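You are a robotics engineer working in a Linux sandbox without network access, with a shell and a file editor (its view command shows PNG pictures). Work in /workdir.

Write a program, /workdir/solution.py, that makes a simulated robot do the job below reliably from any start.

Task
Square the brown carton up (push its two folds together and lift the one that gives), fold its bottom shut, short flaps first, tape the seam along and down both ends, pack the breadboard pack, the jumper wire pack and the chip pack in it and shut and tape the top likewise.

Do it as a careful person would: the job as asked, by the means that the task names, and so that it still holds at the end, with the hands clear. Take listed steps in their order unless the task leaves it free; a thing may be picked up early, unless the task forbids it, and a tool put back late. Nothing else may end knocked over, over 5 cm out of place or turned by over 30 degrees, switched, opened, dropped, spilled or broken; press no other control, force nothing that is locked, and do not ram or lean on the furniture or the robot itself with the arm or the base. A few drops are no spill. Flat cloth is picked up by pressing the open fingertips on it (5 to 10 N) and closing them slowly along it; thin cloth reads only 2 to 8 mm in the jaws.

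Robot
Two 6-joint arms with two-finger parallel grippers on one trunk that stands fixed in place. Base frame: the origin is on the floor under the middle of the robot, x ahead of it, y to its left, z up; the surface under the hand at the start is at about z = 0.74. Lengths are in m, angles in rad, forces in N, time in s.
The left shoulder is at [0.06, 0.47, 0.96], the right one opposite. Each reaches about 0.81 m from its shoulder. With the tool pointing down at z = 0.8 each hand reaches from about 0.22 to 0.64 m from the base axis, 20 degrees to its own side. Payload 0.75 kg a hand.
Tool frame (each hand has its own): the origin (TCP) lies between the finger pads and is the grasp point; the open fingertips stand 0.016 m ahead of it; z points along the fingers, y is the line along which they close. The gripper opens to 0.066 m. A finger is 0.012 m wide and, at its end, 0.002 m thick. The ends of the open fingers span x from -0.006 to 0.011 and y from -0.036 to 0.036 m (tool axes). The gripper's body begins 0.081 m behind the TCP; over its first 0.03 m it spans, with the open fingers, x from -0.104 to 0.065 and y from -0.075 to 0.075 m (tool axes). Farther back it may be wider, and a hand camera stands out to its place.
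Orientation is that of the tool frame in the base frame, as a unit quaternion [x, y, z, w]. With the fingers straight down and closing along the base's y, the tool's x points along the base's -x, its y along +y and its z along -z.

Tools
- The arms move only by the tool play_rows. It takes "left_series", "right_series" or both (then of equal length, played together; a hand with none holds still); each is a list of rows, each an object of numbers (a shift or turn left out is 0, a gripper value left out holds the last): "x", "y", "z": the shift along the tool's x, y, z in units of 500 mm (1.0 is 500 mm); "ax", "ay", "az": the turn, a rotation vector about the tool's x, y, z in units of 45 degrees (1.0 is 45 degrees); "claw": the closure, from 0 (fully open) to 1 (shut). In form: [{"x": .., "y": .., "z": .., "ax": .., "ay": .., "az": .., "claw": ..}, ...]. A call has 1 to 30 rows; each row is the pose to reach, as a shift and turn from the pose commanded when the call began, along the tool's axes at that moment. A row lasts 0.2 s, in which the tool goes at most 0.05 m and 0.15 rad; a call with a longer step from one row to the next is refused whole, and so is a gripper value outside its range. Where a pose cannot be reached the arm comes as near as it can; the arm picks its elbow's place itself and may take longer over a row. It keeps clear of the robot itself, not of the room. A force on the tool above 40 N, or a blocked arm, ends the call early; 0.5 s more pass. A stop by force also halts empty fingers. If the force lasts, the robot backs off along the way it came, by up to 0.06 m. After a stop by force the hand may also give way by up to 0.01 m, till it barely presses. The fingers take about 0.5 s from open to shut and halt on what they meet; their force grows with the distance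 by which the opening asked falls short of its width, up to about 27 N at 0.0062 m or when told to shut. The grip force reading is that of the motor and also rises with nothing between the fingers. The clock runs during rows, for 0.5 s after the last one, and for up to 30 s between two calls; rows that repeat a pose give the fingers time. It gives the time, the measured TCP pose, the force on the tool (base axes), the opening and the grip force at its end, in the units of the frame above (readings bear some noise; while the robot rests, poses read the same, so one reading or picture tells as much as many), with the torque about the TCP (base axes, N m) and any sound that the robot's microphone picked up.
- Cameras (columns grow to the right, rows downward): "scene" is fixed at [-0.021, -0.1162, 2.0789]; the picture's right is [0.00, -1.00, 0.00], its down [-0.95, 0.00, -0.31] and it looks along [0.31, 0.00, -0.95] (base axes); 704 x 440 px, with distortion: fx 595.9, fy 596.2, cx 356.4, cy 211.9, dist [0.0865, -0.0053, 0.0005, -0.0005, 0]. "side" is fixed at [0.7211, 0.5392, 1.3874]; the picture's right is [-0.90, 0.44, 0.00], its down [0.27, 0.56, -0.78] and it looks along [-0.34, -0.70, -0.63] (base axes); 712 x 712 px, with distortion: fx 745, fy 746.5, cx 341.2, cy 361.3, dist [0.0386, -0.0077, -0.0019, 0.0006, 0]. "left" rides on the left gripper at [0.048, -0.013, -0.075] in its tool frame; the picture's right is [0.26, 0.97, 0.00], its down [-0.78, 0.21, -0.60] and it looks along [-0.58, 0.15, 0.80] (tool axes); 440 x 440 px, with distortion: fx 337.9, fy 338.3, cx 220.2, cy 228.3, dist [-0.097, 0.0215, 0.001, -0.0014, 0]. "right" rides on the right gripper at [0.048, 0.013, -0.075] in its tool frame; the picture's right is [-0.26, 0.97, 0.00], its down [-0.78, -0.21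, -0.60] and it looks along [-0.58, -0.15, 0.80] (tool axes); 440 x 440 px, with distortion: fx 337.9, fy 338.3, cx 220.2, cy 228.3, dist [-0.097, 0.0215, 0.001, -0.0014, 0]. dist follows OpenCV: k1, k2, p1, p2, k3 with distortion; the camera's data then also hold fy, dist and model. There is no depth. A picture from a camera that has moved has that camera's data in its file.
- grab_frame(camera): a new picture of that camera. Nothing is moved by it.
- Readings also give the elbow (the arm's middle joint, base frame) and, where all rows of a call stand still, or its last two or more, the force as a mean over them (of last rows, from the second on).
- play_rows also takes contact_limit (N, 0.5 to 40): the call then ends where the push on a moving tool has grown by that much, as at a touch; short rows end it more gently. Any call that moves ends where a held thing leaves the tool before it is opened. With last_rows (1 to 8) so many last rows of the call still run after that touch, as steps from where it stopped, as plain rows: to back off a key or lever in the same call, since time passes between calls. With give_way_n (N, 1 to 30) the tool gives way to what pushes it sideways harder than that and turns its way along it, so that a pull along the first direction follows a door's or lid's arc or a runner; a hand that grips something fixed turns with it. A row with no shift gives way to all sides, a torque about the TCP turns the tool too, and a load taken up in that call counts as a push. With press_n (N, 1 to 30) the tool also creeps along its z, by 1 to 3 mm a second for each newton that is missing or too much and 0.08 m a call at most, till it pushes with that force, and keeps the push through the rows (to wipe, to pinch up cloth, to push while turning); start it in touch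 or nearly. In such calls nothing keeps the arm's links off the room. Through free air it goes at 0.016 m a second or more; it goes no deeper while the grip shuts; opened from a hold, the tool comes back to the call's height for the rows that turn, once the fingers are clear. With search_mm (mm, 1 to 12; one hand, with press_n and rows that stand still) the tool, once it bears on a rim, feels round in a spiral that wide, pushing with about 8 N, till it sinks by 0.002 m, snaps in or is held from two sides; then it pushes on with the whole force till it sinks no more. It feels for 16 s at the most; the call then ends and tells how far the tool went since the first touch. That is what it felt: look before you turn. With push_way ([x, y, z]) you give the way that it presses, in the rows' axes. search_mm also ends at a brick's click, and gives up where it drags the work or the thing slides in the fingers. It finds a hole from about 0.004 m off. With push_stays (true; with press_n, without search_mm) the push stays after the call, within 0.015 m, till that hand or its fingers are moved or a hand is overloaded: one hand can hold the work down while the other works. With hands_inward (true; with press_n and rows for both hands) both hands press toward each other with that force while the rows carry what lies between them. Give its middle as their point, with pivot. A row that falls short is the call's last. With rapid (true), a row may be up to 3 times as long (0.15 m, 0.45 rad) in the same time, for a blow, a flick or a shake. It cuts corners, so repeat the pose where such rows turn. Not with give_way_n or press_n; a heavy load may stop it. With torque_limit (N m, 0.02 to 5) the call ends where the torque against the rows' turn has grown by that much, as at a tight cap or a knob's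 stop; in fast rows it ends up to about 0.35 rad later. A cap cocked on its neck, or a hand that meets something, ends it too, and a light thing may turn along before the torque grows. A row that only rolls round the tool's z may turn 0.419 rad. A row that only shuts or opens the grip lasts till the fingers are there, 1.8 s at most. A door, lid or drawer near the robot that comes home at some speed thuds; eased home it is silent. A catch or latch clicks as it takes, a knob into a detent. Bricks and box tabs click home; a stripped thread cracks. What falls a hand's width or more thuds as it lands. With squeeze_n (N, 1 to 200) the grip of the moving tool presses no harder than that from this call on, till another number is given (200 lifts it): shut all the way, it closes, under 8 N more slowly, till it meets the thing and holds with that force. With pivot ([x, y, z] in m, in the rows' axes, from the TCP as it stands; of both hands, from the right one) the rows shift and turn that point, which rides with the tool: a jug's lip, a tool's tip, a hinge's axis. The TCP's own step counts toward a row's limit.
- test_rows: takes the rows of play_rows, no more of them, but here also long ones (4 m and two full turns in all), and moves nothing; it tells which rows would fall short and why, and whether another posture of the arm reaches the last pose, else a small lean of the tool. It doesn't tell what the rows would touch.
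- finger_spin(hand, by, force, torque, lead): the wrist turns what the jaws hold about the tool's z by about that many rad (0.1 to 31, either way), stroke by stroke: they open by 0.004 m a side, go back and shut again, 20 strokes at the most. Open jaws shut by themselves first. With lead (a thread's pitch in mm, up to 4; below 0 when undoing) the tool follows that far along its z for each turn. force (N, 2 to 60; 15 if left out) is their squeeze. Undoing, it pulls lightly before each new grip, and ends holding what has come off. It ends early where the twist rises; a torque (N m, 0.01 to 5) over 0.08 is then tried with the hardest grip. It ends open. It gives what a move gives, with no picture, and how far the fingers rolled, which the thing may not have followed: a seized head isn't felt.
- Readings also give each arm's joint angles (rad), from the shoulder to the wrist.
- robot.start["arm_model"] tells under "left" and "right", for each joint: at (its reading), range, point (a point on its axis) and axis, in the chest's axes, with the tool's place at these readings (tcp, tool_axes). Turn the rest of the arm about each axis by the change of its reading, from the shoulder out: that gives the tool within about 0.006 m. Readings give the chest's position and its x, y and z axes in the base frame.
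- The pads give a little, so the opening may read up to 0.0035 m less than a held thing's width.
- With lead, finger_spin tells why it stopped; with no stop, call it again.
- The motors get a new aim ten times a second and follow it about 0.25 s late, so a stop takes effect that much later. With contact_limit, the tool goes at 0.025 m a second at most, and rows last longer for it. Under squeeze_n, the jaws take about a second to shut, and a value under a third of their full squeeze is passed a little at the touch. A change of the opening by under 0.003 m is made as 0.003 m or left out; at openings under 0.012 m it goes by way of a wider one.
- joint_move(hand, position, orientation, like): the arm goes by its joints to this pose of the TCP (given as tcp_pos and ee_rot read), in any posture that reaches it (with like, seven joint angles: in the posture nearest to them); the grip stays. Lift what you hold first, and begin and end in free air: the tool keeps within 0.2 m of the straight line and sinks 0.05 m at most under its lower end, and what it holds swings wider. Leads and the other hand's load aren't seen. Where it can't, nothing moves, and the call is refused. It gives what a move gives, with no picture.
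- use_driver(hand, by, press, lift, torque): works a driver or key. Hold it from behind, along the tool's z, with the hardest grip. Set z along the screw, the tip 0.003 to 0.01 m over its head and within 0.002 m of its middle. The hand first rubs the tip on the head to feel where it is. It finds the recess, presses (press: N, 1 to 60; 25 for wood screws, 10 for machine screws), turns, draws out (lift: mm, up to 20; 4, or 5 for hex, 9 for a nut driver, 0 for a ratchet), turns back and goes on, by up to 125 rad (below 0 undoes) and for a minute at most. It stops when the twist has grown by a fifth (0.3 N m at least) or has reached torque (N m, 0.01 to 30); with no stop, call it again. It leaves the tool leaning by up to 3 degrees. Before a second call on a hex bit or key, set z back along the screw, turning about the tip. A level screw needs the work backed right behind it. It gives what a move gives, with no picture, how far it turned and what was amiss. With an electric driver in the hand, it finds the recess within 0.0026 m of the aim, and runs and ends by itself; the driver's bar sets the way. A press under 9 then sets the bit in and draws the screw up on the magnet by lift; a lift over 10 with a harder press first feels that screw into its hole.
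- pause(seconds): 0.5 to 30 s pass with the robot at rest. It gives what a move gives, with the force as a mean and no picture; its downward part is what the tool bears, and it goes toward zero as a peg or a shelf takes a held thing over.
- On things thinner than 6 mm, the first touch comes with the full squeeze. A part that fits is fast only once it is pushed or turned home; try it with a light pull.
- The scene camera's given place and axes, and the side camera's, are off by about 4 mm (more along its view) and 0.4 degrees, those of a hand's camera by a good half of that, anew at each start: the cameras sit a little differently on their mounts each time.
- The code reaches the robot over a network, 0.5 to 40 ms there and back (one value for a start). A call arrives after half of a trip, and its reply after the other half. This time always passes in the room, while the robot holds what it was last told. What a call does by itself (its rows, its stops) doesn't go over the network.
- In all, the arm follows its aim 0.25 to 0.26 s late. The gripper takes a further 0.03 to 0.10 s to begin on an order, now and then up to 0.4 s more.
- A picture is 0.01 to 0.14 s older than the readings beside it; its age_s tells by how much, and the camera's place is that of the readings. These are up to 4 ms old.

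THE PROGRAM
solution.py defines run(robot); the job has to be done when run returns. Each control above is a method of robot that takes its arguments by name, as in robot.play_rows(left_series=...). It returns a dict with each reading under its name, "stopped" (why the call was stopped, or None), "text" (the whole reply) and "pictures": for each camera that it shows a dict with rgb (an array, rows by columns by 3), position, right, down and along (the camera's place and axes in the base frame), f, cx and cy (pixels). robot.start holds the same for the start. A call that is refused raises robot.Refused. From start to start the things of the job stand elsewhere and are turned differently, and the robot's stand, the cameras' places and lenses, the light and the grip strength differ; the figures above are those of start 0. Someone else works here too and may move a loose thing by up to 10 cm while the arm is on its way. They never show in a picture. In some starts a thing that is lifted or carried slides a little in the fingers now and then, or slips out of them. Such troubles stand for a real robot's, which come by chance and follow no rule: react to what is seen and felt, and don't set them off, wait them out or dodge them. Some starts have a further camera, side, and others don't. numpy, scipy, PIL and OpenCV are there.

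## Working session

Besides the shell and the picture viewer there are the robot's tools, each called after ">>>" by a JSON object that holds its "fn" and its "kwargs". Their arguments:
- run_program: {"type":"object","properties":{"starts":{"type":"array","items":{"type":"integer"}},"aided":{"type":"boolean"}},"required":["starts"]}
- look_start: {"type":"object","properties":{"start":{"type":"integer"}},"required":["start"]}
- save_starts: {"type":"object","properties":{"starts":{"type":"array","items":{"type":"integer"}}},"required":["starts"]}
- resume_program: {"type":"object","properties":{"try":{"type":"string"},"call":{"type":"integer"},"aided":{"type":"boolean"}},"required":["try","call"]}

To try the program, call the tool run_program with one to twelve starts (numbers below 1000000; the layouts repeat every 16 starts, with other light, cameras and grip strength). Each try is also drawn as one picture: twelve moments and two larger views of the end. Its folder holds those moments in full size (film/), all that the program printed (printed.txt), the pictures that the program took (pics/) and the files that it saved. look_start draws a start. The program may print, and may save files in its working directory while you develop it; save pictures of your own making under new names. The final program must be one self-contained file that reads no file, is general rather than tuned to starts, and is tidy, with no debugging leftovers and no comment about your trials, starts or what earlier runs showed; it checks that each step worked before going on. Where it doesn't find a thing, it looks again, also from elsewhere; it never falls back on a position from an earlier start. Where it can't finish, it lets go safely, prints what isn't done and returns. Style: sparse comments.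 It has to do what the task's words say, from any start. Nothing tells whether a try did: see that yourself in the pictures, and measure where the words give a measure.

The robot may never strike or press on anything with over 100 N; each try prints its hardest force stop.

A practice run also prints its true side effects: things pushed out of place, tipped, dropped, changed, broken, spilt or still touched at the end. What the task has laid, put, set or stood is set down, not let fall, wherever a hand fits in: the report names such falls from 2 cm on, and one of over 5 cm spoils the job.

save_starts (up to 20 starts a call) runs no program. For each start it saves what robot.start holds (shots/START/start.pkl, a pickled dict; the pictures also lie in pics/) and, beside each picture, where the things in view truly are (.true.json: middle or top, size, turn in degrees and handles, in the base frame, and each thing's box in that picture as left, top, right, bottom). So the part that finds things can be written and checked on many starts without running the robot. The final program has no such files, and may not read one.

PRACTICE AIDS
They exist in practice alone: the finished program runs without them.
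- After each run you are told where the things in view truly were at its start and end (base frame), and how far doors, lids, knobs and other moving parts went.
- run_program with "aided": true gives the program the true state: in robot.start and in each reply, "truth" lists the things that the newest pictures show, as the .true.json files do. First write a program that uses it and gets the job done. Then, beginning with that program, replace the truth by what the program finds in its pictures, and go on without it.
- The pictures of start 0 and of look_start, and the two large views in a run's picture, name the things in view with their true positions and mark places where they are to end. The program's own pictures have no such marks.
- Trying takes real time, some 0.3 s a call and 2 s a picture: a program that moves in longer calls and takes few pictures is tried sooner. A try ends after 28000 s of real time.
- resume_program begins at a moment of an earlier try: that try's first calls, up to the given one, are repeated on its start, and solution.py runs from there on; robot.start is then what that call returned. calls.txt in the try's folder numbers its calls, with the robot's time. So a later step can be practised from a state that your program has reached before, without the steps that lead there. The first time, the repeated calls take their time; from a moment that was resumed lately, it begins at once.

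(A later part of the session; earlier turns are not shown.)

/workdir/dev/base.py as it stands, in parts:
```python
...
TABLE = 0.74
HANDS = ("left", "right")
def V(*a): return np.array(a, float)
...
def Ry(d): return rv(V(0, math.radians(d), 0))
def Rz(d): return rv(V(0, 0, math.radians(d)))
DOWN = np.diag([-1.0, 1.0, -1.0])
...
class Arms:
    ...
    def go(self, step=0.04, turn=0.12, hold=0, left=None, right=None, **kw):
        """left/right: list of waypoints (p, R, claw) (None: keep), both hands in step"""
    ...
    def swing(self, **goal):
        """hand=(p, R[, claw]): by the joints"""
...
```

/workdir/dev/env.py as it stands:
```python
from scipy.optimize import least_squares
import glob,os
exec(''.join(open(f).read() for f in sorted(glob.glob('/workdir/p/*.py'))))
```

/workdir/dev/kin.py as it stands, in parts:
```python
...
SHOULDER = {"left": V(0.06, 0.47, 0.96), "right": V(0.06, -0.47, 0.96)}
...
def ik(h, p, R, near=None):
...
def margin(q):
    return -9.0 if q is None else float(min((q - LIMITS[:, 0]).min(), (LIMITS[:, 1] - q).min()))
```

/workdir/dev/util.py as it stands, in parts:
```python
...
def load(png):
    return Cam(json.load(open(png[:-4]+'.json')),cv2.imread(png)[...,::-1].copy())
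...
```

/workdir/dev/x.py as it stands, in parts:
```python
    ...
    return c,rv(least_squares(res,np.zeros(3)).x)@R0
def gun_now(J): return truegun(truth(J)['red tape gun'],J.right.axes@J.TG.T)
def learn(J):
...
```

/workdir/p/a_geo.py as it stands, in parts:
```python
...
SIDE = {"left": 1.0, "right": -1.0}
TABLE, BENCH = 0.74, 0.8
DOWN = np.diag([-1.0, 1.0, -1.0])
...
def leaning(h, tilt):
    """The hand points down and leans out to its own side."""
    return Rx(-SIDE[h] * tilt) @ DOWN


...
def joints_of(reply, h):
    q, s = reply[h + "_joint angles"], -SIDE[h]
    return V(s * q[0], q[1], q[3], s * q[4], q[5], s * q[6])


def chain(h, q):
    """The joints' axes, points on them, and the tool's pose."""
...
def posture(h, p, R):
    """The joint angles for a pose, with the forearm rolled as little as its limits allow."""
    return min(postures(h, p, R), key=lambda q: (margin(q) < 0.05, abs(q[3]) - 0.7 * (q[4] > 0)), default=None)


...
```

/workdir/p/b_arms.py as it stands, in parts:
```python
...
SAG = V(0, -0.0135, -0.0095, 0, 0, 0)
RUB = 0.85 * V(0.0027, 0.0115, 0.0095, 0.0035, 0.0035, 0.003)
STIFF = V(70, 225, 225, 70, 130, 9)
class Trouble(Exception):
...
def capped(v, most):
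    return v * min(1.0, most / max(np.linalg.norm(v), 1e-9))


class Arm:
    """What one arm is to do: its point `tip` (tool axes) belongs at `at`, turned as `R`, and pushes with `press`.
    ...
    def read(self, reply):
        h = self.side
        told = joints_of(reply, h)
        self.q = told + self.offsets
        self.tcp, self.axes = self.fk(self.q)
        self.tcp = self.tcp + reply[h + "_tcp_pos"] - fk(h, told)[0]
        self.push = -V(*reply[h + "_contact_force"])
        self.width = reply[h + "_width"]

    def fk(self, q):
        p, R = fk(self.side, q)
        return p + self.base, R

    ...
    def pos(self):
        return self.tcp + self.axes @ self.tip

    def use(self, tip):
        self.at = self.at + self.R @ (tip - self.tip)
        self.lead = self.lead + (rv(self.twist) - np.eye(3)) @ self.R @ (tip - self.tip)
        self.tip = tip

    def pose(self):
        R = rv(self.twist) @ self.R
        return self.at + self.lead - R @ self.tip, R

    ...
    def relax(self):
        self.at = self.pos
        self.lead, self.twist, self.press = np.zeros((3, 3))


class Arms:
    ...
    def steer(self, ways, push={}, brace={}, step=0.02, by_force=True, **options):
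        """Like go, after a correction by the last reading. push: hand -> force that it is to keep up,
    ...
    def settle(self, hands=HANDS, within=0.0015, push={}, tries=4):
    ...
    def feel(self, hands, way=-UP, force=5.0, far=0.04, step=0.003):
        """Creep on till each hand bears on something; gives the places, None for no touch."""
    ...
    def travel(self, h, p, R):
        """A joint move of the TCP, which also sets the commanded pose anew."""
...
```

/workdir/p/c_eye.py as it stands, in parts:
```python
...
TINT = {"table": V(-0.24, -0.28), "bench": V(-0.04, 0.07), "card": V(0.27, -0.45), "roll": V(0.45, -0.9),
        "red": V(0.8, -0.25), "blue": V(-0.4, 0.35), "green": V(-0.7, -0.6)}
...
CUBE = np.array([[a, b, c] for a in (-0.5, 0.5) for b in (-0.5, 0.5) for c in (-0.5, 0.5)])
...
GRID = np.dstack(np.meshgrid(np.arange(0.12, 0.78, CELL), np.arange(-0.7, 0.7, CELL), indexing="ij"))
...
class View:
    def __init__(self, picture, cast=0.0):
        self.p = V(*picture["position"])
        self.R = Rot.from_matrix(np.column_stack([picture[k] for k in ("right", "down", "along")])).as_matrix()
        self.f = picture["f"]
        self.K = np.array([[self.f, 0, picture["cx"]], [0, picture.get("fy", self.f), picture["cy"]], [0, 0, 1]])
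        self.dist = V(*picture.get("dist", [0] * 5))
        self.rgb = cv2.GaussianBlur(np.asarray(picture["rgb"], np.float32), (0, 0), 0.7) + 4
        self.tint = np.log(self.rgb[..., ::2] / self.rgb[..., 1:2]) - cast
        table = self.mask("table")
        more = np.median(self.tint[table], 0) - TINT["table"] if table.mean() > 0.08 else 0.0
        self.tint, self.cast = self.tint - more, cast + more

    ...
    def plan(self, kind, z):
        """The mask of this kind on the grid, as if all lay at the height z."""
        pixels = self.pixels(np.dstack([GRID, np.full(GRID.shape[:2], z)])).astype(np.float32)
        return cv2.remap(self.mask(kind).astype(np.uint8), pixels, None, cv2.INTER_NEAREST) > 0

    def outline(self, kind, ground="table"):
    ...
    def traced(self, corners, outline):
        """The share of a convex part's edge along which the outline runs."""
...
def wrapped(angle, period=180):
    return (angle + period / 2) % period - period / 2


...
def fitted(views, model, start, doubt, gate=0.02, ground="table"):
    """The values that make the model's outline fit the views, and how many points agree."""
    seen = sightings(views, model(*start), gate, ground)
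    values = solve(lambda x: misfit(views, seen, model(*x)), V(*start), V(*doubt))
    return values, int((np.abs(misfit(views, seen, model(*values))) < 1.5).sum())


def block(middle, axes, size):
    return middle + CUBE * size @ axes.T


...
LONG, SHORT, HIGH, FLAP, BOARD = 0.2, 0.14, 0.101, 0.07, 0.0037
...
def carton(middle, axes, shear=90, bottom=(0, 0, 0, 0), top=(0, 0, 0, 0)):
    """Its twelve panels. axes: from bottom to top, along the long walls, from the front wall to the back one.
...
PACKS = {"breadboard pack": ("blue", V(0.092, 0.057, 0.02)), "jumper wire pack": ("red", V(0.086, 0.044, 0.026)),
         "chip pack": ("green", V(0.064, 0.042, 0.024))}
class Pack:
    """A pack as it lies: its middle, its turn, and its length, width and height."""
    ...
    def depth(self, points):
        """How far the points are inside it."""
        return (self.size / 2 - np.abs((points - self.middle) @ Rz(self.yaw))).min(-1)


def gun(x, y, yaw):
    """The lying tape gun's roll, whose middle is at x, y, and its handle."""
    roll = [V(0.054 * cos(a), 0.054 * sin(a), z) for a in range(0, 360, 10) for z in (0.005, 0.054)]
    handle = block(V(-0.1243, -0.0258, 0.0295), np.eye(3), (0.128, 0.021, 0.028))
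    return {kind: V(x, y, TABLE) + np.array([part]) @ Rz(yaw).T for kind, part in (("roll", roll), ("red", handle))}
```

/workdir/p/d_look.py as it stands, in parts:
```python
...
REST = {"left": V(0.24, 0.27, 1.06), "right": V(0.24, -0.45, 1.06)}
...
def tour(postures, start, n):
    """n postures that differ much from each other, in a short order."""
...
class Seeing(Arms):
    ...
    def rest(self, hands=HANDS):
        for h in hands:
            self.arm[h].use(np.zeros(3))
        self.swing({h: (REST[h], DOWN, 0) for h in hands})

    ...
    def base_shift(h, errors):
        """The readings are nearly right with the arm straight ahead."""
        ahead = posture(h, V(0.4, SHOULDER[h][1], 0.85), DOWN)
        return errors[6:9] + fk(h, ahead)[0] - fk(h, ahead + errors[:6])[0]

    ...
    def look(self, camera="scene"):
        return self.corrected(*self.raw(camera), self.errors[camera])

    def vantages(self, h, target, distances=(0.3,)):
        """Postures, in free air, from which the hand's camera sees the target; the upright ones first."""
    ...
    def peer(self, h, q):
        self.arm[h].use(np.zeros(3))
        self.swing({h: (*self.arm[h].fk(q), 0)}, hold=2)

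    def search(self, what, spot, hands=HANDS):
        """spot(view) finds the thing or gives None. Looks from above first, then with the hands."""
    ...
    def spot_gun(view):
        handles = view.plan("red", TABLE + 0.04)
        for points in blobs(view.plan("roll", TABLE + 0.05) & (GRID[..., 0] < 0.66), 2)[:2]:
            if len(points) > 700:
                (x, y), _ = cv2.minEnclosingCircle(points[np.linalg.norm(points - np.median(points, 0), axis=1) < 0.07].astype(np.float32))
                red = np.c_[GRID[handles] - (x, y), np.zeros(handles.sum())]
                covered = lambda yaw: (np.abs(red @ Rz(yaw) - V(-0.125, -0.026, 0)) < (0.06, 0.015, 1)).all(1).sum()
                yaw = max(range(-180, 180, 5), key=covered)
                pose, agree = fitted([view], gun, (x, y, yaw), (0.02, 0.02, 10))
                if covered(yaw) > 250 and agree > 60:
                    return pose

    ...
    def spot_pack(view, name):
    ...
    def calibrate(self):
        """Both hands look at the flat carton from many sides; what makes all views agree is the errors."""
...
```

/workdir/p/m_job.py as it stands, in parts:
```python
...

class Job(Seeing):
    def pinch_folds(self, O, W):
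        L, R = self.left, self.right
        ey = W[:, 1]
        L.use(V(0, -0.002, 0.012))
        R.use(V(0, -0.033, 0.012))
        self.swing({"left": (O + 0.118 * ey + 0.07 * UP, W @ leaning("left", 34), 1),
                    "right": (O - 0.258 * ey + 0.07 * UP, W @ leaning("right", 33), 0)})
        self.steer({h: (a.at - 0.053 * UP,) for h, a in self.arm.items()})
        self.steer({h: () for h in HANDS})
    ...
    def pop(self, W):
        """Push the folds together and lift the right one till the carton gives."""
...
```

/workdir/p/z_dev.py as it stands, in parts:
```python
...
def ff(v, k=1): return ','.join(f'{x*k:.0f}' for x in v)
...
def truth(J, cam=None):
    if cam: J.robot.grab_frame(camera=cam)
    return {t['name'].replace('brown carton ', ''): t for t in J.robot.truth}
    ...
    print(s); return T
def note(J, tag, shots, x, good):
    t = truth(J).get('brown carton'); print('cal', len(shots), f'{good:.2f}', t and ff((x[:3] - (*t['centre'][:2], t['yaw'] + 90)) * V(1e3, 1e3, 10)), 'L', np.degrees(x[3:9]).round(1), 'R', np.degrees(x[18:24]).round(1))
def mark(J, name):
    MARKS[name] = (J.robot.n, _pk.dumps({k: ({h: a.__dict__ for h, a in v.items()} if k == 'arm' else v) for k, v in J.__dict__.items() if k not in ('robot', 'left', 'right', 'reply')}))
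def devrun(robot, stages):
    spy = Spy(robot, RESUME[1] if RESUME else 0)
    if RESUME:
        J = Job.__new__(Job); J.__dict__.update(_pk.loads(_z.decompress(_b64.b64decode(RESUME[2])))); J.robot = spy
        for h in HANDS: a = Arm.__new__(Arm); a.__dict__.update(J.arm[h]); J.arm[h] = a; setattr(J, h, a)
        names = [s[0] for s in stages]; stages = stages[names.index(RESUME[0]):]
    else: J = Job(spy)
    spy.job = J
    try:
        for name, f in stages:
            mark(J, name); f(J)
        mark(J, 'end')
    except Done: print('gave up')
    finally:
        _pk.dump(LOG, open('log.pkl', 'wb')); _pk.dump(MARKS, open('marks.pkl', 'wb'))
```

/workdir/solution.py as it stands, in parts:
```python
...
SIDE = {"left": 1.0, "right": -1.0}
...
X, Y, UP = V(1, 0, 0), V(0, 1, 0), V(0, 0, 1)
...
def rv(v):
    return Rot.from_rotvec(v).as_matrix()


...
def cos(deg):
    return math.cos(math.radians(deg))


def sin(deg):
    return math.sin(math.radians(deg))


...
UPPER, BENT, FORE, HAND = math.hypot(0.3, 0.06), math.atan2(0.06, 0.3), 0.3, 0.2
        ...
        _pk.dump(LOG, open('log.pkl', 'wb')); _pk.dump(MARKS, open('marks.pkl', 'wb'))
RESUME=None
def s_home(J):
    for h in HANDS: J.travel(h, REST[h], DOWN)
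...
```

```bash
cd /workdir; python3 - <<'E'
s=open('p/d_look.py').read()
s=s.replace('''                pose, agree = fitted([view], gun, (x, y, yaw), (0.02, 0.02, 10))
                if covered(yaw) > 250 and agree > 60:
                    return pose''','''                pose = fitted([view], gun, (x, y, yaw), (0.02, 0.02, 10))[0]
                if min(view.traced(parts[0], view.outline(kind)) for kind, parts in gun(*pose).items()) > 0.35:
                    return pose''')
open('p/d_look.py','w').write(s)
E
cat > p/e_packs.py <<'E'


# Handling the packs

def hand_points():
    """Points of the open hand, in tool axes: fingers, crossbar, housing, camera stalk and wrist."""
    boxes = [((0.002, s * (0.0345 + 0.15 * d), 0.016 - d), (0.017 + 0.6 * d, 0.003 + 0.3 * d, 0))
             for s in (1, -1) for d in np.arange(0, 0.07, 0.01)]
    boxes += [((0, 0, -0.093), (0.06, 0.15, 0.03)), ((-0.07, 0, -0.12), (0.076, 0.05, 0.043)),
              ((0.048, 0, -0.08), (0.034, 0.045, 0.018)), ((0, 0, -0.16), (0.07, 0.07, 0.1))]
    return np.vstack([V(*middle) + np.array(list(product(np.linspace(-0.5, 0.5, 2 + 5 * (size[2] > 0)), repeat=3))) * size
                      for middle, size in boxes])


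HAND_POINTS = hand_points()
CARRY_HEIGHT = 0.89
HANDY = V(0.36, 0.1)


class Packing(Seeing):
    def reaches(self, h, points, R):
        a = self.arm[h]
        return all(a.margin(a.posture(p, R)) > 0.12 and a.posture(p, R)[4] > 0.2
                   and np.linalg.norm(p - R[:, 2] * HAND - SHOULDER[h]) < 0.595 for p in points)

    def drag(self, moves, force=6.0):
        """Press a fingertip on something and draw it along the table. moves: hand -> (from, to)."""
        goals = {}
        for h, (start, end) in moves.items():
            tip = V(0.002, SIDE[h] * 0.0345, 0.016)
            home = SHOULDER[h] - (start + end) / 2
            turn = Rz(math.degrees(math.atan2(-SIDE[h] * home[0], SIDE[h] * home[1])))
            leans = [R for R in (turn @ leaning(h, tilt) for tilt in (25, 35, 45))
                     if self.reaches(h, [p - R @ tip + UP * z for p in (start, end) for z in (0, 0.07)], R)]
            if not leans:
                raise Trouble(f"the {h} arm cannot reach {np.round(start, 3)}")
            self.arm[h].use(tip)
            goals[h] = (start + UP * 0.07, leans[0], 0)
        self.swing(goals)
        self.steer({h: (start + UP * 0.006,) for h, (start, _) in moves.items()})
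        down = {h: -UP * force for h in moves}
        self.steer({h: (start,) for h, (start, _) in moves.items()}, down, step=0.006, by_force=False)
        for part in (0.5, 1, 1):
            self.steer({h: (start + (end - start) * part,) for h, (start, end) in moves.items()}, down, step=0.012, by_force=False)
        for h in moves:
            self.arm[h].relax()
        self.go({h: [(self.arm[h].at + UP * 0.01,), (self.arm[h].at + UP * 0.07,)] for h in moves})
        self.rest(moves)

    def find_pack(self, name):
        return self.search(name, lambda view: self.spot_pack(view, name), ["left"])

    @staticmethod
    def grasp(pack, turn, lean, depth=1.0):
        """The TCP's pose with the jaws across the pack and the hand leaning along it."""
        low = max(pack.ground + 0.003, pack.ground + pack.size[2] - depth)
        return V(*pack.middle[:2], low + 0.016 * cos(lean) + 0.009 * abs(sin(lean))), Rz(pack.yaw + turn) @ Ry(lean) @ DOWN

    def can_grasp(self, pack, way, others=()):
        p, R = self.grasp(pack, *way)
        points = p + HAND_POINTS @ R.T
        return (self.reaches("left", [p, p - R[:, 2] * 0.08, V(*p[:2], CARRY_HEIGHT)], R) and points[:, 2].min() > pack.ground
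                and (points[:, 2] > BENCH + 0.005)[(points[:, 1] > 0.23) & (pack.ground < BENCH)].all()
                and all(other.depth(points).max() < -0.003 for other in others))

    def pick(self, pack, choose):
        """Take the pack in the way that choose(pack) gives; gives that way, or None if it isn't held."""
        L = self.left
        L.use(np.zeros(3))
        for _ in range(4):
            way = choose(pack)
            if way is None:
                return None
            p, R = self.grasp(pack, *way)
            self.swing({"left": (p + R @ V(0.02, 0, -0.075), R, 0)}, hold=1)
            seen = self.spot_pack(self.look("left"), pack.name) or self.find_pack(pack.name)
            seen.yaw = pack.yaw + wrapped(seen.yaw - pack.yaw)
            still = np.linalg.norm(seen.middle - pack.middle) < 0.012 and abs(seen.yaw - pack.yaw) < 10
            pack.__dict__.update(seen.__dict__)
            if still and np.linalg.norm(L.at - p) < 0.09:
                break
            self.go({"left": (V(*L.at[:2], max(L.at[2], CARRY_HEIGHT)),)})
        else:
            return None
        p, R = self.grasp(pack, *way)
        self.steer({"left": (p + UP * (pack.size[2] + 0.004), R)})
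        self.settle(["left"], 0.001)
        self.steer({"left": (p,)}, step=0.01)
        if L.pos[2] < p[2] + 0.005:
            self.go({"left": (None, None, 1)}, hold=4)
        self.go({"left": (V(*p[:2], CARRY_HEIGHT),)}, 0.02)
        note(self, "pick", pack, way)
        return way if self.holds(pack) else None

    def holds(self, pack):
        return abs(self.left.width - pack.size[1]) < 0.005

    def put(self, pack, p, R):
        """Set the held pack down with the TCP at about p, and let go. False if it was lost before."""
        L = self.left
        self.steer({"left": (p + UP * 0.012, R)})
        self.steer({"left": (p + UP * 0.004,)}, step=0.006)
        held = self.holds(pack)
        if held:
            self.feel(["left"], far=0.012, force=3.0)
        L.relax()
        self.go({"left": (None, None, max(0.0, 1 - (pack.size[1] + 0.012) / 0.066))}, hold=2)
        return held

    def bench_spots(self):
        free = np.zeros(GRID.shape[:2], bool)
        for y in (0.38, 0.47, 0.56):
            self.peer("left", self.vantages("left", V(0.38, y, BENCH))[0])
            free |= self.look("left").plan("bench", BENCH)
        free = ndimage.uniform_filter(free.astype(float), (65, 41)) > 0.97
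        spots = []
        for x, y in sorted(GRID[free & (GRID[..., 1] > 0.39)].tolist(), key=lambda p: p[1] + 2 * abs(p[0] - 0.37)):
            spot = V(x, y, BENCH)
            if all(abs(x - other[0]) > 0.13 or abs(y - other[1]) > 0.085 for other in spots) and 0.3 < x < 0.5:
                spots.append(spot)
        if len(spots) < len(PACKS):
            raise Trouble("there is no room to set the packs aside")
        return spots

    def park(self):
        """Set the packs aside on the bench, as the carton needs the table."""
        spots = dict(zip(reversed(PACKS), self.bench_spots()))
        self.rest()
        self.packs = {name: self.find_pack(name) for name in PACKS}

        def parked(pack):
            return Pack(pack.name, spots[pack.name] + UP * pack.size[2] / 2, 0, pack.size)

        def onward(pack, way):
            return next(((turn, way[1]) for turn in (0, 180) if self.can_grasp(parked(pack), (turn, way[1]))), None)

        def choose(pack):
            others = [other for other in self.packs.values() if other is not pack]
            turns = sorted((0, 180), key=lambda turn: abs(wrapped(pack.yaw + turn + 20, 360)))
            return next(((turn, lean) for lean in (0, -12, 12, -24, 24, -36) for turn in turns
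                         if self.can_grasp(pack, (turn, lean), others) and onward(pack, (turn, lean))), None)

        for _ in range(12):
            waiting = [pack for pack in self.packs.values() if pack.ground < BENCH - 0.01]
            if not waiting:
                return
            pack = min(waiting, key=lambda pack: (choose(pack) is None, np.linalg.norm(pack.middle - SHOULDER["left"])))
            if choose(pack) is None:
                top = pack.middle + UP * pack.size[2] / 2
                self.drag({"left": (top, top + np.r_[capped(HANDY - top[:2], 0.1), 0])})
            elif way := self.pick(pack, choose):
                p, R = self.grasp(parked(pack), *onward(pack, way))
                self.swing({"left": (V(*p[:2], CARRY_HEIGHT), R)})
                held = self.put(pack, p, R)
                self.go({"left": (V(*p[:2], CARRY_HEIGHT + 0.02),)})
                if held:
                    self.packs[pack.name] = parked(pack)
                    continue
            self.rest()
            self.packs[pack.name] = self.find_pack(pack.name)
        raise Trouble("the packs could not be set aside")
E
python3 - <<'E'
s=open('/workdir/p/m_job.py').read()
s=s.replace('''class Job(Seeing):
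''','''FLAT_AT = V(0.36, -0.04, TABLE)


class Job(Packing):
    def place_flat(self):
        """Draw the flat carton to where both hands can work on it."""
        for _ in range(5):
            x, y, yaw = self.search("flat carton", self.spot_flat)
            note(self, "flat", x, y, yaw)
            if np.abs((V(x, y, yaw) - (*FLAT_AT[:2], 0)) / (0.012, 0.012, 3)).max() < 1:
                return V(x, y, TABLE), Rz(yaw)
            grips = {"left": V(0, 0.06, 0.0085), "right": V(0, -0.16, 0.012)}
            self.drag({h: (V(x, y, TABLE) + Rz(yaw) @ grip, FLAT_AT + grip) for h, grip in grips.items()})
        raise Trouble("the flat carton does not slide")

''')
open('/workdir/p/m_job.py','w').write(s)
s=open('/workdir/p/z_dev.py').read()
i=s.index('def note('); j=s.index('def mark(')
s=s[:i]+'''def note(J, tag, *a):
    T = truth(J); t = T.get('brown carton'); s = f'<{tag}@{J.robot.n}>'
    if tag == 'cal': print(s, f'{a[2]:.2f}', t and ff((a[1][:3] - (*t['centre'][:2], t['yaw'] + 90)) * V(1e3, 1e3, 10)), 'L', ff(np.degrees(a[1][3:9])), 'R', ff(np.degrees(a[1][18:24])))
    elif tag == 'pick':
        t = T.get(a[0].name); L = J.left
        print(s, a[0].name[:4], ff(a[0].middle, 1e3), int(a[0].yaw), a[1], f'w{L.width*1e3:.0f}', t and (ff(L.axes.T @ (V(*t['centre']) - L.tcp), 1e3), t['tilt']))
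    elif tag == 'flat': print(s, ff(V(*a) * (1e3, 1e3, 1)), t and ff(V(*t['centre'][:2], t['yaw'] + 90) * (1e3, 1e3, 1)))
    else: print(s, *[ff(x, 1e3) if isinstance(x, np.ndarray) else f'{x:.3g}' if isinstance(x, float) else x for x in a])
'''+s[j:]
s=s.replace("    except Done: print('gave up')\n","    except Done: print('gave up')\n    except Exception as e:\n        import traceback; print('EXC', repr(e)[:200], [(f.name, f.lineno) for f in traceback.extract_tb(e.__traceback__)[1:]], 'call', spy.n)\n")
open('/workdir/p/z_dev.py','w').write(s)
E
cat > dev/x4.py <<'E'
def s_home(J):
    for h in HANDS: J.travel(h, REST[h], DOWN)
def s_cal(J): J.flat=J.calibrate()
def s_see(J):
    g=J.search('gun',J.spot_gun,['right']); print(g)
    for q in tour(J.vantages('right',V(g[0]+0.05,g[1],0.77),(0.2,0.26)),J.right.q,4): J.peer('right',q); truth(J,'right')
    J.rest()
def s_flat(J): J.O=J.place_flat()
def run(robot): devrun(robot,[('home',s_home),('cal',s_cal),('see',s_see),('park',Job.park),('flat',s_flat)])
E
sed -n 1,5p dev/base.py | head -3; head -c 300 dev/kin.py
```

```text
import math, time
import numpy as np
import cv2

SIGN = {"left": -1.0, "right": 1.0}
SHOULDER = {"left": V(0.06, 0.47, 0.96), "right": V(0.06, -0.47, 0.96)}
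UPPER, BENT, FORE, HANDLEN = math.hypot(0.3, 0.06), math.atan2(0.06, 0.3), 0.3, 0.2
LIMITS = np.array([[-3.05, 3.05], [-1.81, 1.22], [0.04, 3.1], [-3.05, 3.05], [-1.83, 2.19], [-3.05, 3.05]])
```

```bash
cd /workdir; cat > dev/mock.py <<'E'
# dry run of p/*.py + experiment on a kinematic mock: python3 dev/mock.py dev/x.py START[,START..] [v]
import sys,os,io,contextlib,traceback,pickle,json,glob,time
from scipy.optimize import least_squares
SRC=''.join(open(f).read() for f in sorted(glob.glob('/workdir/p/*.py')))+'RESUME=None\n'+open(sys.argv[1]).read()
os.makedirs('/tmp/mock',exist_ok=True); open('/tmp/mock/sol.py','w').write(SRC); exec(compile(SRC,'/tmp/mock/sol.py','exec')); os.chdir('/tmp/mock')
class Refused(Exception): pass
def col(kind,g=110): x,y=TINT[kind]*(1.3 if kind in('red','blue','green') else 1); return (g*math.exp(x),g,g*math.exp(y))
GUNPTS=np.vstack([[V(0.054*cos(a),0.054*sin(a),z) for a in range(0,360,20) for z in (-.025,.025)],[V(0.108+0.0125*cos(a),-0.0575+0.0125*sin(a),z) for a in range(0,360,45) for z in(-.028,.028)],block(V(-0.1243,-0.0258,0),np.eye(3),(0.128,0.021,0.028))])
class Mock:
    Refused=Refused
    def __init__(s,n):
        s.start=pickle.load(open(f'/workdir/shots/{n%16}/start.pkl','rb')); s.r={k:v for k,v in s.start.items() if k!='pictures'}; T={}
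        for f in glob.glob(f'/workdir/shots/{n%16}/pics/*.true.json'): T.update({t['name']:t for t in json.load(open(f))['things']})
        g=T.get('red tape gun'); G=Rz(g['yaw'] if g else 35 if n%16==3 else 10); t=T['brown carton']
        s.obj={k:[V(*T[k]['centre']),Rz(T[k]['yaw'])] for k in PACKS}
        s.obj['gun']=[V(*g['centre'])+G@V(.0367,.0113,0) if g else V(.545,-.395,.769) if n%16==3 else V(.45,-.455,.769),G]
        s.lie(*t['centre'][:2],t['yaw']+90,2.2); s.flaps=dict(bottom=(0,)*4,top=(0,)*4)
        s.edge=0.17 if n%16 in(1,2,13) else 0.22; rng=np.random.default_rng(n)
        s.off={h:np.r_[0,0,0,rng.choice([-1,1],3)*0.1] for h in HANDS}; s.held={}; s.P={}; s.warn={}; s.stage=''; s.calls=0; s.pics=0; s.J=None
        s.r.update(stopped=None,text='',truth=[])
        for h in HANDS: s.P[h]=fk(h,joints_of(s.r,h))
    def lie(s,x,y,yaw,shear): W=Rz(yaw); s.shear=shear; s.obj['box']=[V(x,y,TABLE+BOARD)+W@V(0,-cos(shear),sin(shear))*SHORT/2,W]
    def low(s,k,v,lim):
        if v<lim: k=s.stage+':'+k; s.warn[k]=min(s.warn.get(k,9),v)
    def true(s,h): return s.J.arm[h].fk(joints_of(s.r,h)+s.J.arm[h].offsets)
    def set(s,h,p,R,like=None):
        q0=joints_of(s.r,h); q=ik(h,p,R,q0 if like is None else like); assert margin(q)>0,(h,p,q); g=-SIDE[h]
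        if like is None: s.low(h[0]+'sing',abs(q[4]),0.17); s.low(h[0]+'jump',-np.abs(q-q0).max(),-0.45)
        s.P[h]=(p,R); s.r[h+'_tcp_pos']=list(p); s.r[h+'_ee_rot']=list(Rot.from_matrix(R).as_quat()); s.r[h+'_joint angles']=[g*q[0],q[1],0,q[2],g*q[3],q[4],g*q[5]]
        p,R=s.true(h); s.low(h[0]+'lim',s.J.arm[h].margin(q+s.J.arm[h].offsets),0.06); s.low(h[0]+'reach',0.606-np.linalg.norm(p-R[:,2]*HAND-SHOULDER[h]),0.008)
        if h in s.held: k,a,b=s.held[h]; s.obj[k]=[p+R@a,R@b]
    def cloud(s,h):
        p,R=s.true(h); H=HAND_POINTS.copy(); f=np.arange(len(H))<112; H[f,1]-=np.sign(H[f,1])*(0.066-s.r[h+'_width'])/2; P=p+H@R.T
        el,wr=chain(h,joints_of(s.r,h))[1][2:4]; P=np.vstack([P]+[el+(wr-el)*t+CUBE*0.05 for t in np.linspace(0,1,7)])
        if s.held.get(h,[0])[0]=='gun': P=np.vstack([P,s.obj['gun'][0]+GUNPTS@s.obj['gun'][1].T])
        return P
    def check(s):
        C={h:s.cloud(h) for h in HANDS}; s.low('hands',KDTree(C['left']).query(C['right'])[0].min(),0.015)
        for h,P in C.items():
            x,y,z=P.T; k=h[0]; body=P[112:len(HAND_POINTS)+56]
            s.low(k+'table',body[:,2].min()-TABLE,0.004); s.low(k+'wall',y.min()+0.65,0.01)
            s.low(k+'bench',np.maximum(s.edge+0.05-y,z-BENCH).min(),0.001); s.low(k+'platform',np.maximum(x-0.19,z-0.835).min(),0.01)
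            s.low(k+'leaflet',np.max([0.57-x,z-0.745-(x-0.57)*2,z-0.88,y-0.12,-0.42-y],0).min(),0.0)
            for name,(c,R) in s.obj.items():
                if name in PACKS and s.held.get(h,[0])[0]!=name: s.low(k+name[:4],-(PACKS[name][1]/2-np.abs((P-c)@R)).min(1).max(),0.002)
            if 'right' not in s.held or s.held['right'][0]!='gun':
                l=(P-s.obj['gun'][0])@s.obj['gun'][1]; s.low(k+'gun',np.maximum(np.hypot(l[:,0],l[:,1])-0.055,l[:,2]-0.029).min(),0.005)
            c,W=s.obj['box']; parts=carton(c,W,s.shear,**s.flaps); d=9
            for b in parts:
                ax=np.array([b[4]-b[0],b[2]-b[0],b[1]-b[0]]); n=np.linalg.norm(ax,axis=1); d=min(d,(np.abs((body-b.mean(0))@(ax.T/n))-n/2).max(1).min())
            s.low(k+'box',d,0.003)
    def claw(s,h,c):
        w=0.066*(1-c); p,R=s.true(h)
        if h not in s.held:
            for k,(m,A) in s.obj.items():
                wide,at=(PACKS[k][1][1],m) if k in PACKS else (0.022,m+A@V(-0.0837,-0.0258,0)) if k=='gun' else (9,m+1)
                if np.linalg.norm(at-p)<0.03 and w<wide<=s.r[h+'_width']: s.held[h]=(k,R.T@(m-p),R.T@A); s.r[h+'_width']=wide; return
        elif w>s.r[h+'_width']:
            k=s.held.pop(h)[0]
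            if k in PACKS and s.obj[k][0][1]>0.25: s.obj[k][0][2]=BENCH+PACKS[k][1][2]/2
        if h not in s.held: s.r[h+'_width']=max(w,0.0037*(s.stage.startswith('long')))
    def play_rows(s,**kw):
        S={h:(kw[h+'_series'],*s.P[h]) for h in HANDS if kw.get(h+'_series')}; n=len(next(iter(S.values()))[0]); assert n<=30; s.calls+=1
        for i in range(n):
            for h,(rows,p0,R0) in S.items():
                r=rows[i]; p=p0+R0@V(*[r.get(k,0) for k in 'xyz'])*0.5; R=R0@rv(V(*[r.get('a'+k,0) for k in 'xyz'])*math.pi/4)
                assert np.linalg.norm(p-s.P[h][0])<0.0501; s.set(h,p,R)
                if 'claw' in r: s.claw(h,r['claw'])
            if 'fast' not in sys.argv: s.check()
        s.r['time_s']+=0.5+0.2*n; s.r['heard']='rip, rip' if s.stage.startswith('tape') else None
        return dict(s.r)
    def joint_move(s,hand,position,orientation,like=None):
        s.set(hand,V(*position),Rot.from_quat(orientation).as_matrix(),joints_of({hand+'_joint angles':like},hand)); return dict(s.r)
    def pause(s,seconds): return dict(s.r)
    def grab_frame(s,camera):
        s.pics+=1; d=dict(s.start['pictures'][camera]); d['dist']=[0]*5; A=np.column_stack([d[k] for k in('right','down','along')]); e=V(*d['position'])
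        if camera in HANDS:
            p0,R0=fk(camera,joints_of(s.start,camera)); p,R=s.P[camera]; A=R@R0.T@A; e=p+R@R0.T@(e-p0)
            d.update(position=e,right=A[:,0],down=A[:,1],along=A[:,2]); p1,R1=s.true(camera); A=R1@R.T@A; e=p1+R1@R.T@(e-p)
        im=np.full(d['rgb'].shape,(60,56,48),np.uint8); H,Wd=im.shape[:2]; u,v=np.meshgrid(np.arange(Wd),np.arange(H)); ray=np.dstack([(u-d['cx'])/d['f'],(v-d['cy'])/d['fy'],u*0+1])@A.T
        for kind,z,lo,hi in (('table',TABLE,(0.2,-0.64),(0.9,s.edge)),('bench',BENCH,(0.22,s.edge+0.05),(0.47,1.2))):
            P=e[:2]+ray[...,:2]*((z-e[2])/np.minimum(ray[...,2:],-1e-3)); im[((P>lo)&(P<hi)).all(-1)]=col(kind)
        parts=[(col('card',140),b) for b in carton(*s.obj['box'],s.shear,**s.flaps)]+[(col(PACKS[k][0],50),block(*s.obj[k],PACKS[k][1])) for k in PACKS]
        parts+=[(col(k,60),s.obj['gun'][0]+(b[0]-UP*0.769)@s.obj['gun'][1].T) for k,b in gun(0,0,0).items()]
        for c,b in sorted(parts,key=lambda t:-np.linalg.norm(t[1].mean(0)-e)):
            l=(b-e)@A
            if l[:,2].min()>0.02: cv2.fillConvexPoly(im,cv2.convexHull(np.round((l[:,:2]/l[:,2:]*(d['f'],d['fy'])+(d['cx'],d['cy']))*16).astype(np.int32)),c,cv2.LINE_8,4)
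        d['rgb']=im; return dict(pictures={camera:d},truth=[])
SAG*=0; RUB*=0; STIFF*=1e3
_read=Arm.read
def read(a,r): _read(a,r); a.push=getattr(a,'pressed',np.zeros(3))
Arm.read=read
def feel(J,hands,way=-UP,force=5,far=0.04,step=0):
    J.go({h:(J.arm[h].at+way*(0.012 if far>0.03 else 0.004),) for h in hands}); return {h:J.arm[h].pos for h in hands}
Arms.feel=feel
def hook(name,after=None,before=None):
    if not hasattr(Job,name): return
    old=getattr(Job,name)
    def new(J,*a,**k):
        M.J=J; keep=M.stage; M.stage=name.replace('fold_','') if name not in('drag','carry','travel') else keep
        if before: before(J,*a,**k)
        r=old(J,*a,**k)
        if after: after(J,*a,**k)
        M.stage=keep; return r
    setattr(Job,name,new)
def cal(J):
    for h,a in J.arm.items(): J.errors[h][:6]=a.offsets=M.off[h]; a.base=J.base_shift(h,J.errors[h]); a.read(J.reply); J.travel(h,REST[h],DOWN)
Job.calibrate=cal
exec(open('/workdir/dev/hooks.py').read())
for n in map(int,sys.argv[2].split(',')) if sys.argv[2]!='all' else range(16):
    M=Mock(n); o=io.StringIO(); t0=time.time()
    with contextlib.redirect_stdout(o): run(M)
    o=o.getvalue(); print(n,f"t={M.r['time_s']:.0f} calls {M.calls} pics {M.pics}",*[l for l in o.splitlines() if l.startswith(('EXC','Not'))],' '.join(f'{k}={v*(100 if k[-3:] in("ing","lim","ump") else 1000):.0f}' for k,v in M.warn.items()))
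    if 'v' in sys.argv: print(o)
E
cat > dev/hooks.py <<'E'
def dragged(J,moves,**k):
    if len(moves)==2: M.lie(*FLAT_AT[:2],0,2.2)
    else:
        a,b=moves['left']; k=min(PACKS,key=lambda k:np.linalg.norm(M.obj[k][0]-a)); M.obj[k][0]=M.obj[k][0]+b-a; print('drag',k)
hook('travel'); hook('drag',dragged); hook('park'); hook('place_flat')
E
time python3 dev/mock.py dev/x4.py 0 v
```

```text
0 t=54 calls 31 pics 13 EXC Trouble('the left arm cannot reach [ 0.516 -0.049  0.764]') [('new', 102), ('park', 877), ('new', 102), ('drag', 763)] call 48 park:lleaflet=-17
[ 0.464  -0.4704  2.0482]
<pick@30> jump 418,76,753 91 (180, 0) w44 None
<pick@42> brea 595,119,750 141 (180, -24) w57 None
EXC Trouble('the left arm cannot reach [ 0.516 -0.049  0.764]') [('new', 102), ('park', 877), ('new', 102), ('drag', 763)] call 48

real	0m3.063s
user	0m2.904s
sys	0m0.255s
```

```bash
cd /workdir; sed -i 's/np.max(\[0.57-x,z-0.745-(x-0.57)\*2,z-0.88,y-0.12,-0.42-y\],0)/np.max([0.57-x,z-0.745-(x-0.57)*1.2,z-0.88,y-0.12,-0.42-y,x*0+(s.stage=="park")],0)/' dev/mock.py; cat > dev/t.py <<'E'
exec(open('dev/env.py').read())
for p in (V(0.516,-0.049,0.764),V(0.64,0.07,0.76)):
 for tilt in (25,35,40,45):
  for z in (0,0.07):
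    R=Rz(40)@leaning('left',tilt); t=p+UP*z-R@V(0.002,0.0345,0.016); print(tilt,z,posture('left',t,R),np.linalg.norm(t-R[:,2]*HAND-SHOULDER['left']))
E
python3 dev/t.py
```

```text
25 0 None 0.6310818943359745
25 0.07 None 0.6365315004325222
35 0 [-0.8429  1.1865  0.5724 -0.0245  0.7721 -1.5289] 0.5953203611737032
35 0.07 [-0.8429  1.1107  0.4891 -0.0213  0.9312 -1.5337] 0.5995063506209614
40 0 [-0.842   1.0894  0.8005 -0.0374  0.5542 -1.5155] 0.578606108544296
40 0.07 [-0.842   0.987   0.7636 -0.0308  0.6933 -1.5237] 0.5818203132922376
45 0 [-0.8412  1.0318  0.9554 -0.0616  0.3698 -1.4911] 0.5629434642125593
45 0.07 [-0.8412  0.9166  0.9373 -0.0462  0.503  -1.5081] 0.5649456422664478
25 0 None 0.6475564727934827
25 0.07 None 0.6524395597608506
35 0 None 0.6135113008839871
35 0.07 None 0.6171204487936183
40 0 [-0.5505  1.2305  0.5279 -0.3084  0.735  -1.0884] 0.5976888035264001
40 0.07 [-0.5505  1.1424  0.4697 -0.2683  0.8752 -1.1461] 0.600334701625288
45 0 [-0.5419  1.1389  0.7504 -0.4613  0.5422 -0.9301] 0.5829246440352583
45 0.07 [-0.5419  1.0278  0.7326 -0.384   0.66   -1.0236] 0.584379478968799
```

```bash
cd /workdir; python3 - <<'E'
s=open('p/e_packs.py').read()
i=s.index('        goals = {}\n        for h, (start'); j=s.index('        for h in moves:\n            self.arm[h].relax()')
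s=s[:i]+'''        def pose(h, p):
            home = SHOULDER[h] - p
            turn = Rz(math.degrees(math.atan2(-SIDE[h] * home[0], SIDE[h] * home[1])))
            for R in (turn @ leaning(h, tilt) for tilt in (25, 32, 39, 46)):
                if self.reaches(h, [p - R @ self.arm[h].tip + UP * z for z in (0, 0.07)], R):
                    break
            return p, R

        for h in moves:
            self.arm[h].use(V(0.002, SIDE[h] * 0.0345, 0.016))
        self.swing({h: (start + UP * 0.07, pose(h, start)[1], 0) for h, (start, _) in moves.items()})
        self.steer({h: (start + UP * 0.006,) for h, (start, _) in moves.items()})
        for part in (0, 0.5, 1, 1):
            self.steer({h: pose(h, start + (end - start) * part) for h, (start, end) in moves.items()},
                       {h: -UP * force for h in moves}, step=0.012 if part else 0.004, by_force=False)
'''+s[j:]
s=s.replace("a.margin(a.posture(p, R)) > 0.12","a.margin(a.posture(p, R)) > 0.08").replace('''(from, to)."""
        def''','''(from, to)."""

        def''')
open('p/e_packs.py','w').write(s)
E
time python3 dev/mock.py dev/x4.py all
```

```text
0 t=102 calls 59 pics 17 park:lchip=-1 place_flat:rsing=2 place_flat:rplatform=-7
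1 t=92 calls 56 pics 14 park:lplatform=2 park:lchip=-1
2 t=93 calls 50 pics 16 place_flat:rsing=2
3 t=77 calls 46 pics 15 EXC Trouble('the right arm cannot reach [ 0.425 -0.188  0.785]') [('s_flat', 1169), ('new', 102), ('place_flat', 908), ('new', 102), ('drag', 769), ('steer', 305), ('go', 296), ('play', 251), ('order', 204)] call 65 
4 t=86 calls 50 pics 16 park:ljump=-47 place_flat:rsing=3
5 t=86 calls 50 pics 16 
6 t=90 calls 50 pics 16 park:lplatform=-25 place_flat:rsing=1 place_flat:rplatform=9
7 t=86 calls 49 pics 15 park:ljump=-47 place_flat:rsing=2 place_flat:rplatform=-1
8 t=90 calls 55 pics 16 EXC Trouble('the right arm cannot reach [ 0.378 -0.2    0.784]') [('s_flat', 1169), ('new', 102), ('place_flat', 908), ('new', 102), ('drag', 769), ('steer', 305), ('go', 296), ('play', 251), ('order', 204)] call 75 park:lchip=-1 place_flat:rsing=0
9 t=85 calls 50 pics 16 place_flat:rsing=2
10 t=85 calls 50 pics 16 park:lplatform=2 place_flat:rsing=3
11 t=86 calls 50 pics 16 park:lplatform=-7 place_flat:rsing=0
12 t=100 calls 59 pics 17 park:lbrea=-1 place_flat:rsing=0
13 t=97 calls 57 pics 15 park:ljump=-47 place_flat:rsing=2 place_flat:rjump=-81
14 t=79 calls 46 pics 15 EXC Trouble('the right arm cannot reach [ 0.402 -0.201  0.785]') [('s_flat', 1169), ('new', 102), ('place_flat', 908), ('new', 102), ('drag', 769), ('steer', 305), ('go', 296), ('play', 251), ('order', 204)] call 65 
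15 t=101 calls 59 pics 17 park:lplatform=-5 park:lbrea=-1 place_flat:rsing=4
real	1m3.354s
user	0m59.761s
sys	0m3.668s
```

```bash
cd /workdir; python3 - <<'E'
s=open('p/e_packs.py').read()
s=s.replace("for tilt in (25, 32, 39, 46)","for tilt in range(10, 47, 6)")
s=s.replace('''        points = p + HAND_POINTS @ R.T
        return (self.reaches("left", [p, p - R[:, 2] * 0.08, V(*p[:2], CARRY_HEIGHT)], R) and points[:, 2].min() > pack.ground
                and (points[:, 2] > BENCH + 0.005)[(points[:, 1] > 0.23) & (pack.ground < BENCH)].all()
''','''        x, y, z = (points := p + HAND_POINTS @ R.T).T
        floor = np.where(x < 0.195, PLATFORM + 0.01, np.where(y > 0.23, BENCH, pack.ground))
        return (self.reaches("left", [p, p - R[:, 2] * 0.08, V(*p[:2], CARRY_HEIGHT)], R) and (z > floor).all()
''')
s=s.replace("for lean in (0, -12, 12, -24, 24, -36)","for lean in (0, -12, 12, -24, 24, -36, 36)")
open('p/e_packs.py','w').write(s)
s=open('p/a_geo.py').read().replace("TABLE, BENCH = 0.74, 0.8","TABLE, BENCH, PLATFORM = 0.74, 0.8, 0.83"); open('p/a_geo.py','w').write(s)
E
(python3 dev/mock.py dev/x4.py 0,1,3,6,7,8 & python3 dev/mock.py dev/x4.py 11,12,13,14,15; wait)
```

```text
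11 t=87 calls 50 pics 16 park:lplatform=6
12 t=100 calls 59 pics 17 park:lbrea=-1
13 t=98 calls 57 pics 15 park:ljump=-47
14 t=85 calls 50 pics 16 
15 t=112 calls 61 pics 17 park:lplatform=8 park:lbrea=-1
0 t=102 calls 59 pics 17 park:lchip=-1
1 t=101 calls 58 pics 14 park:ljump=-0
3 t=84 calls 50 pics 16 
6 t=103 calls 59 pics 17 park:lplatform=-6 park:lchip=-0
7 t=86 calls 49 pics 15 park:ljump=-47
8 t=96 calls 59 pics 17 park:lchip=-0
```

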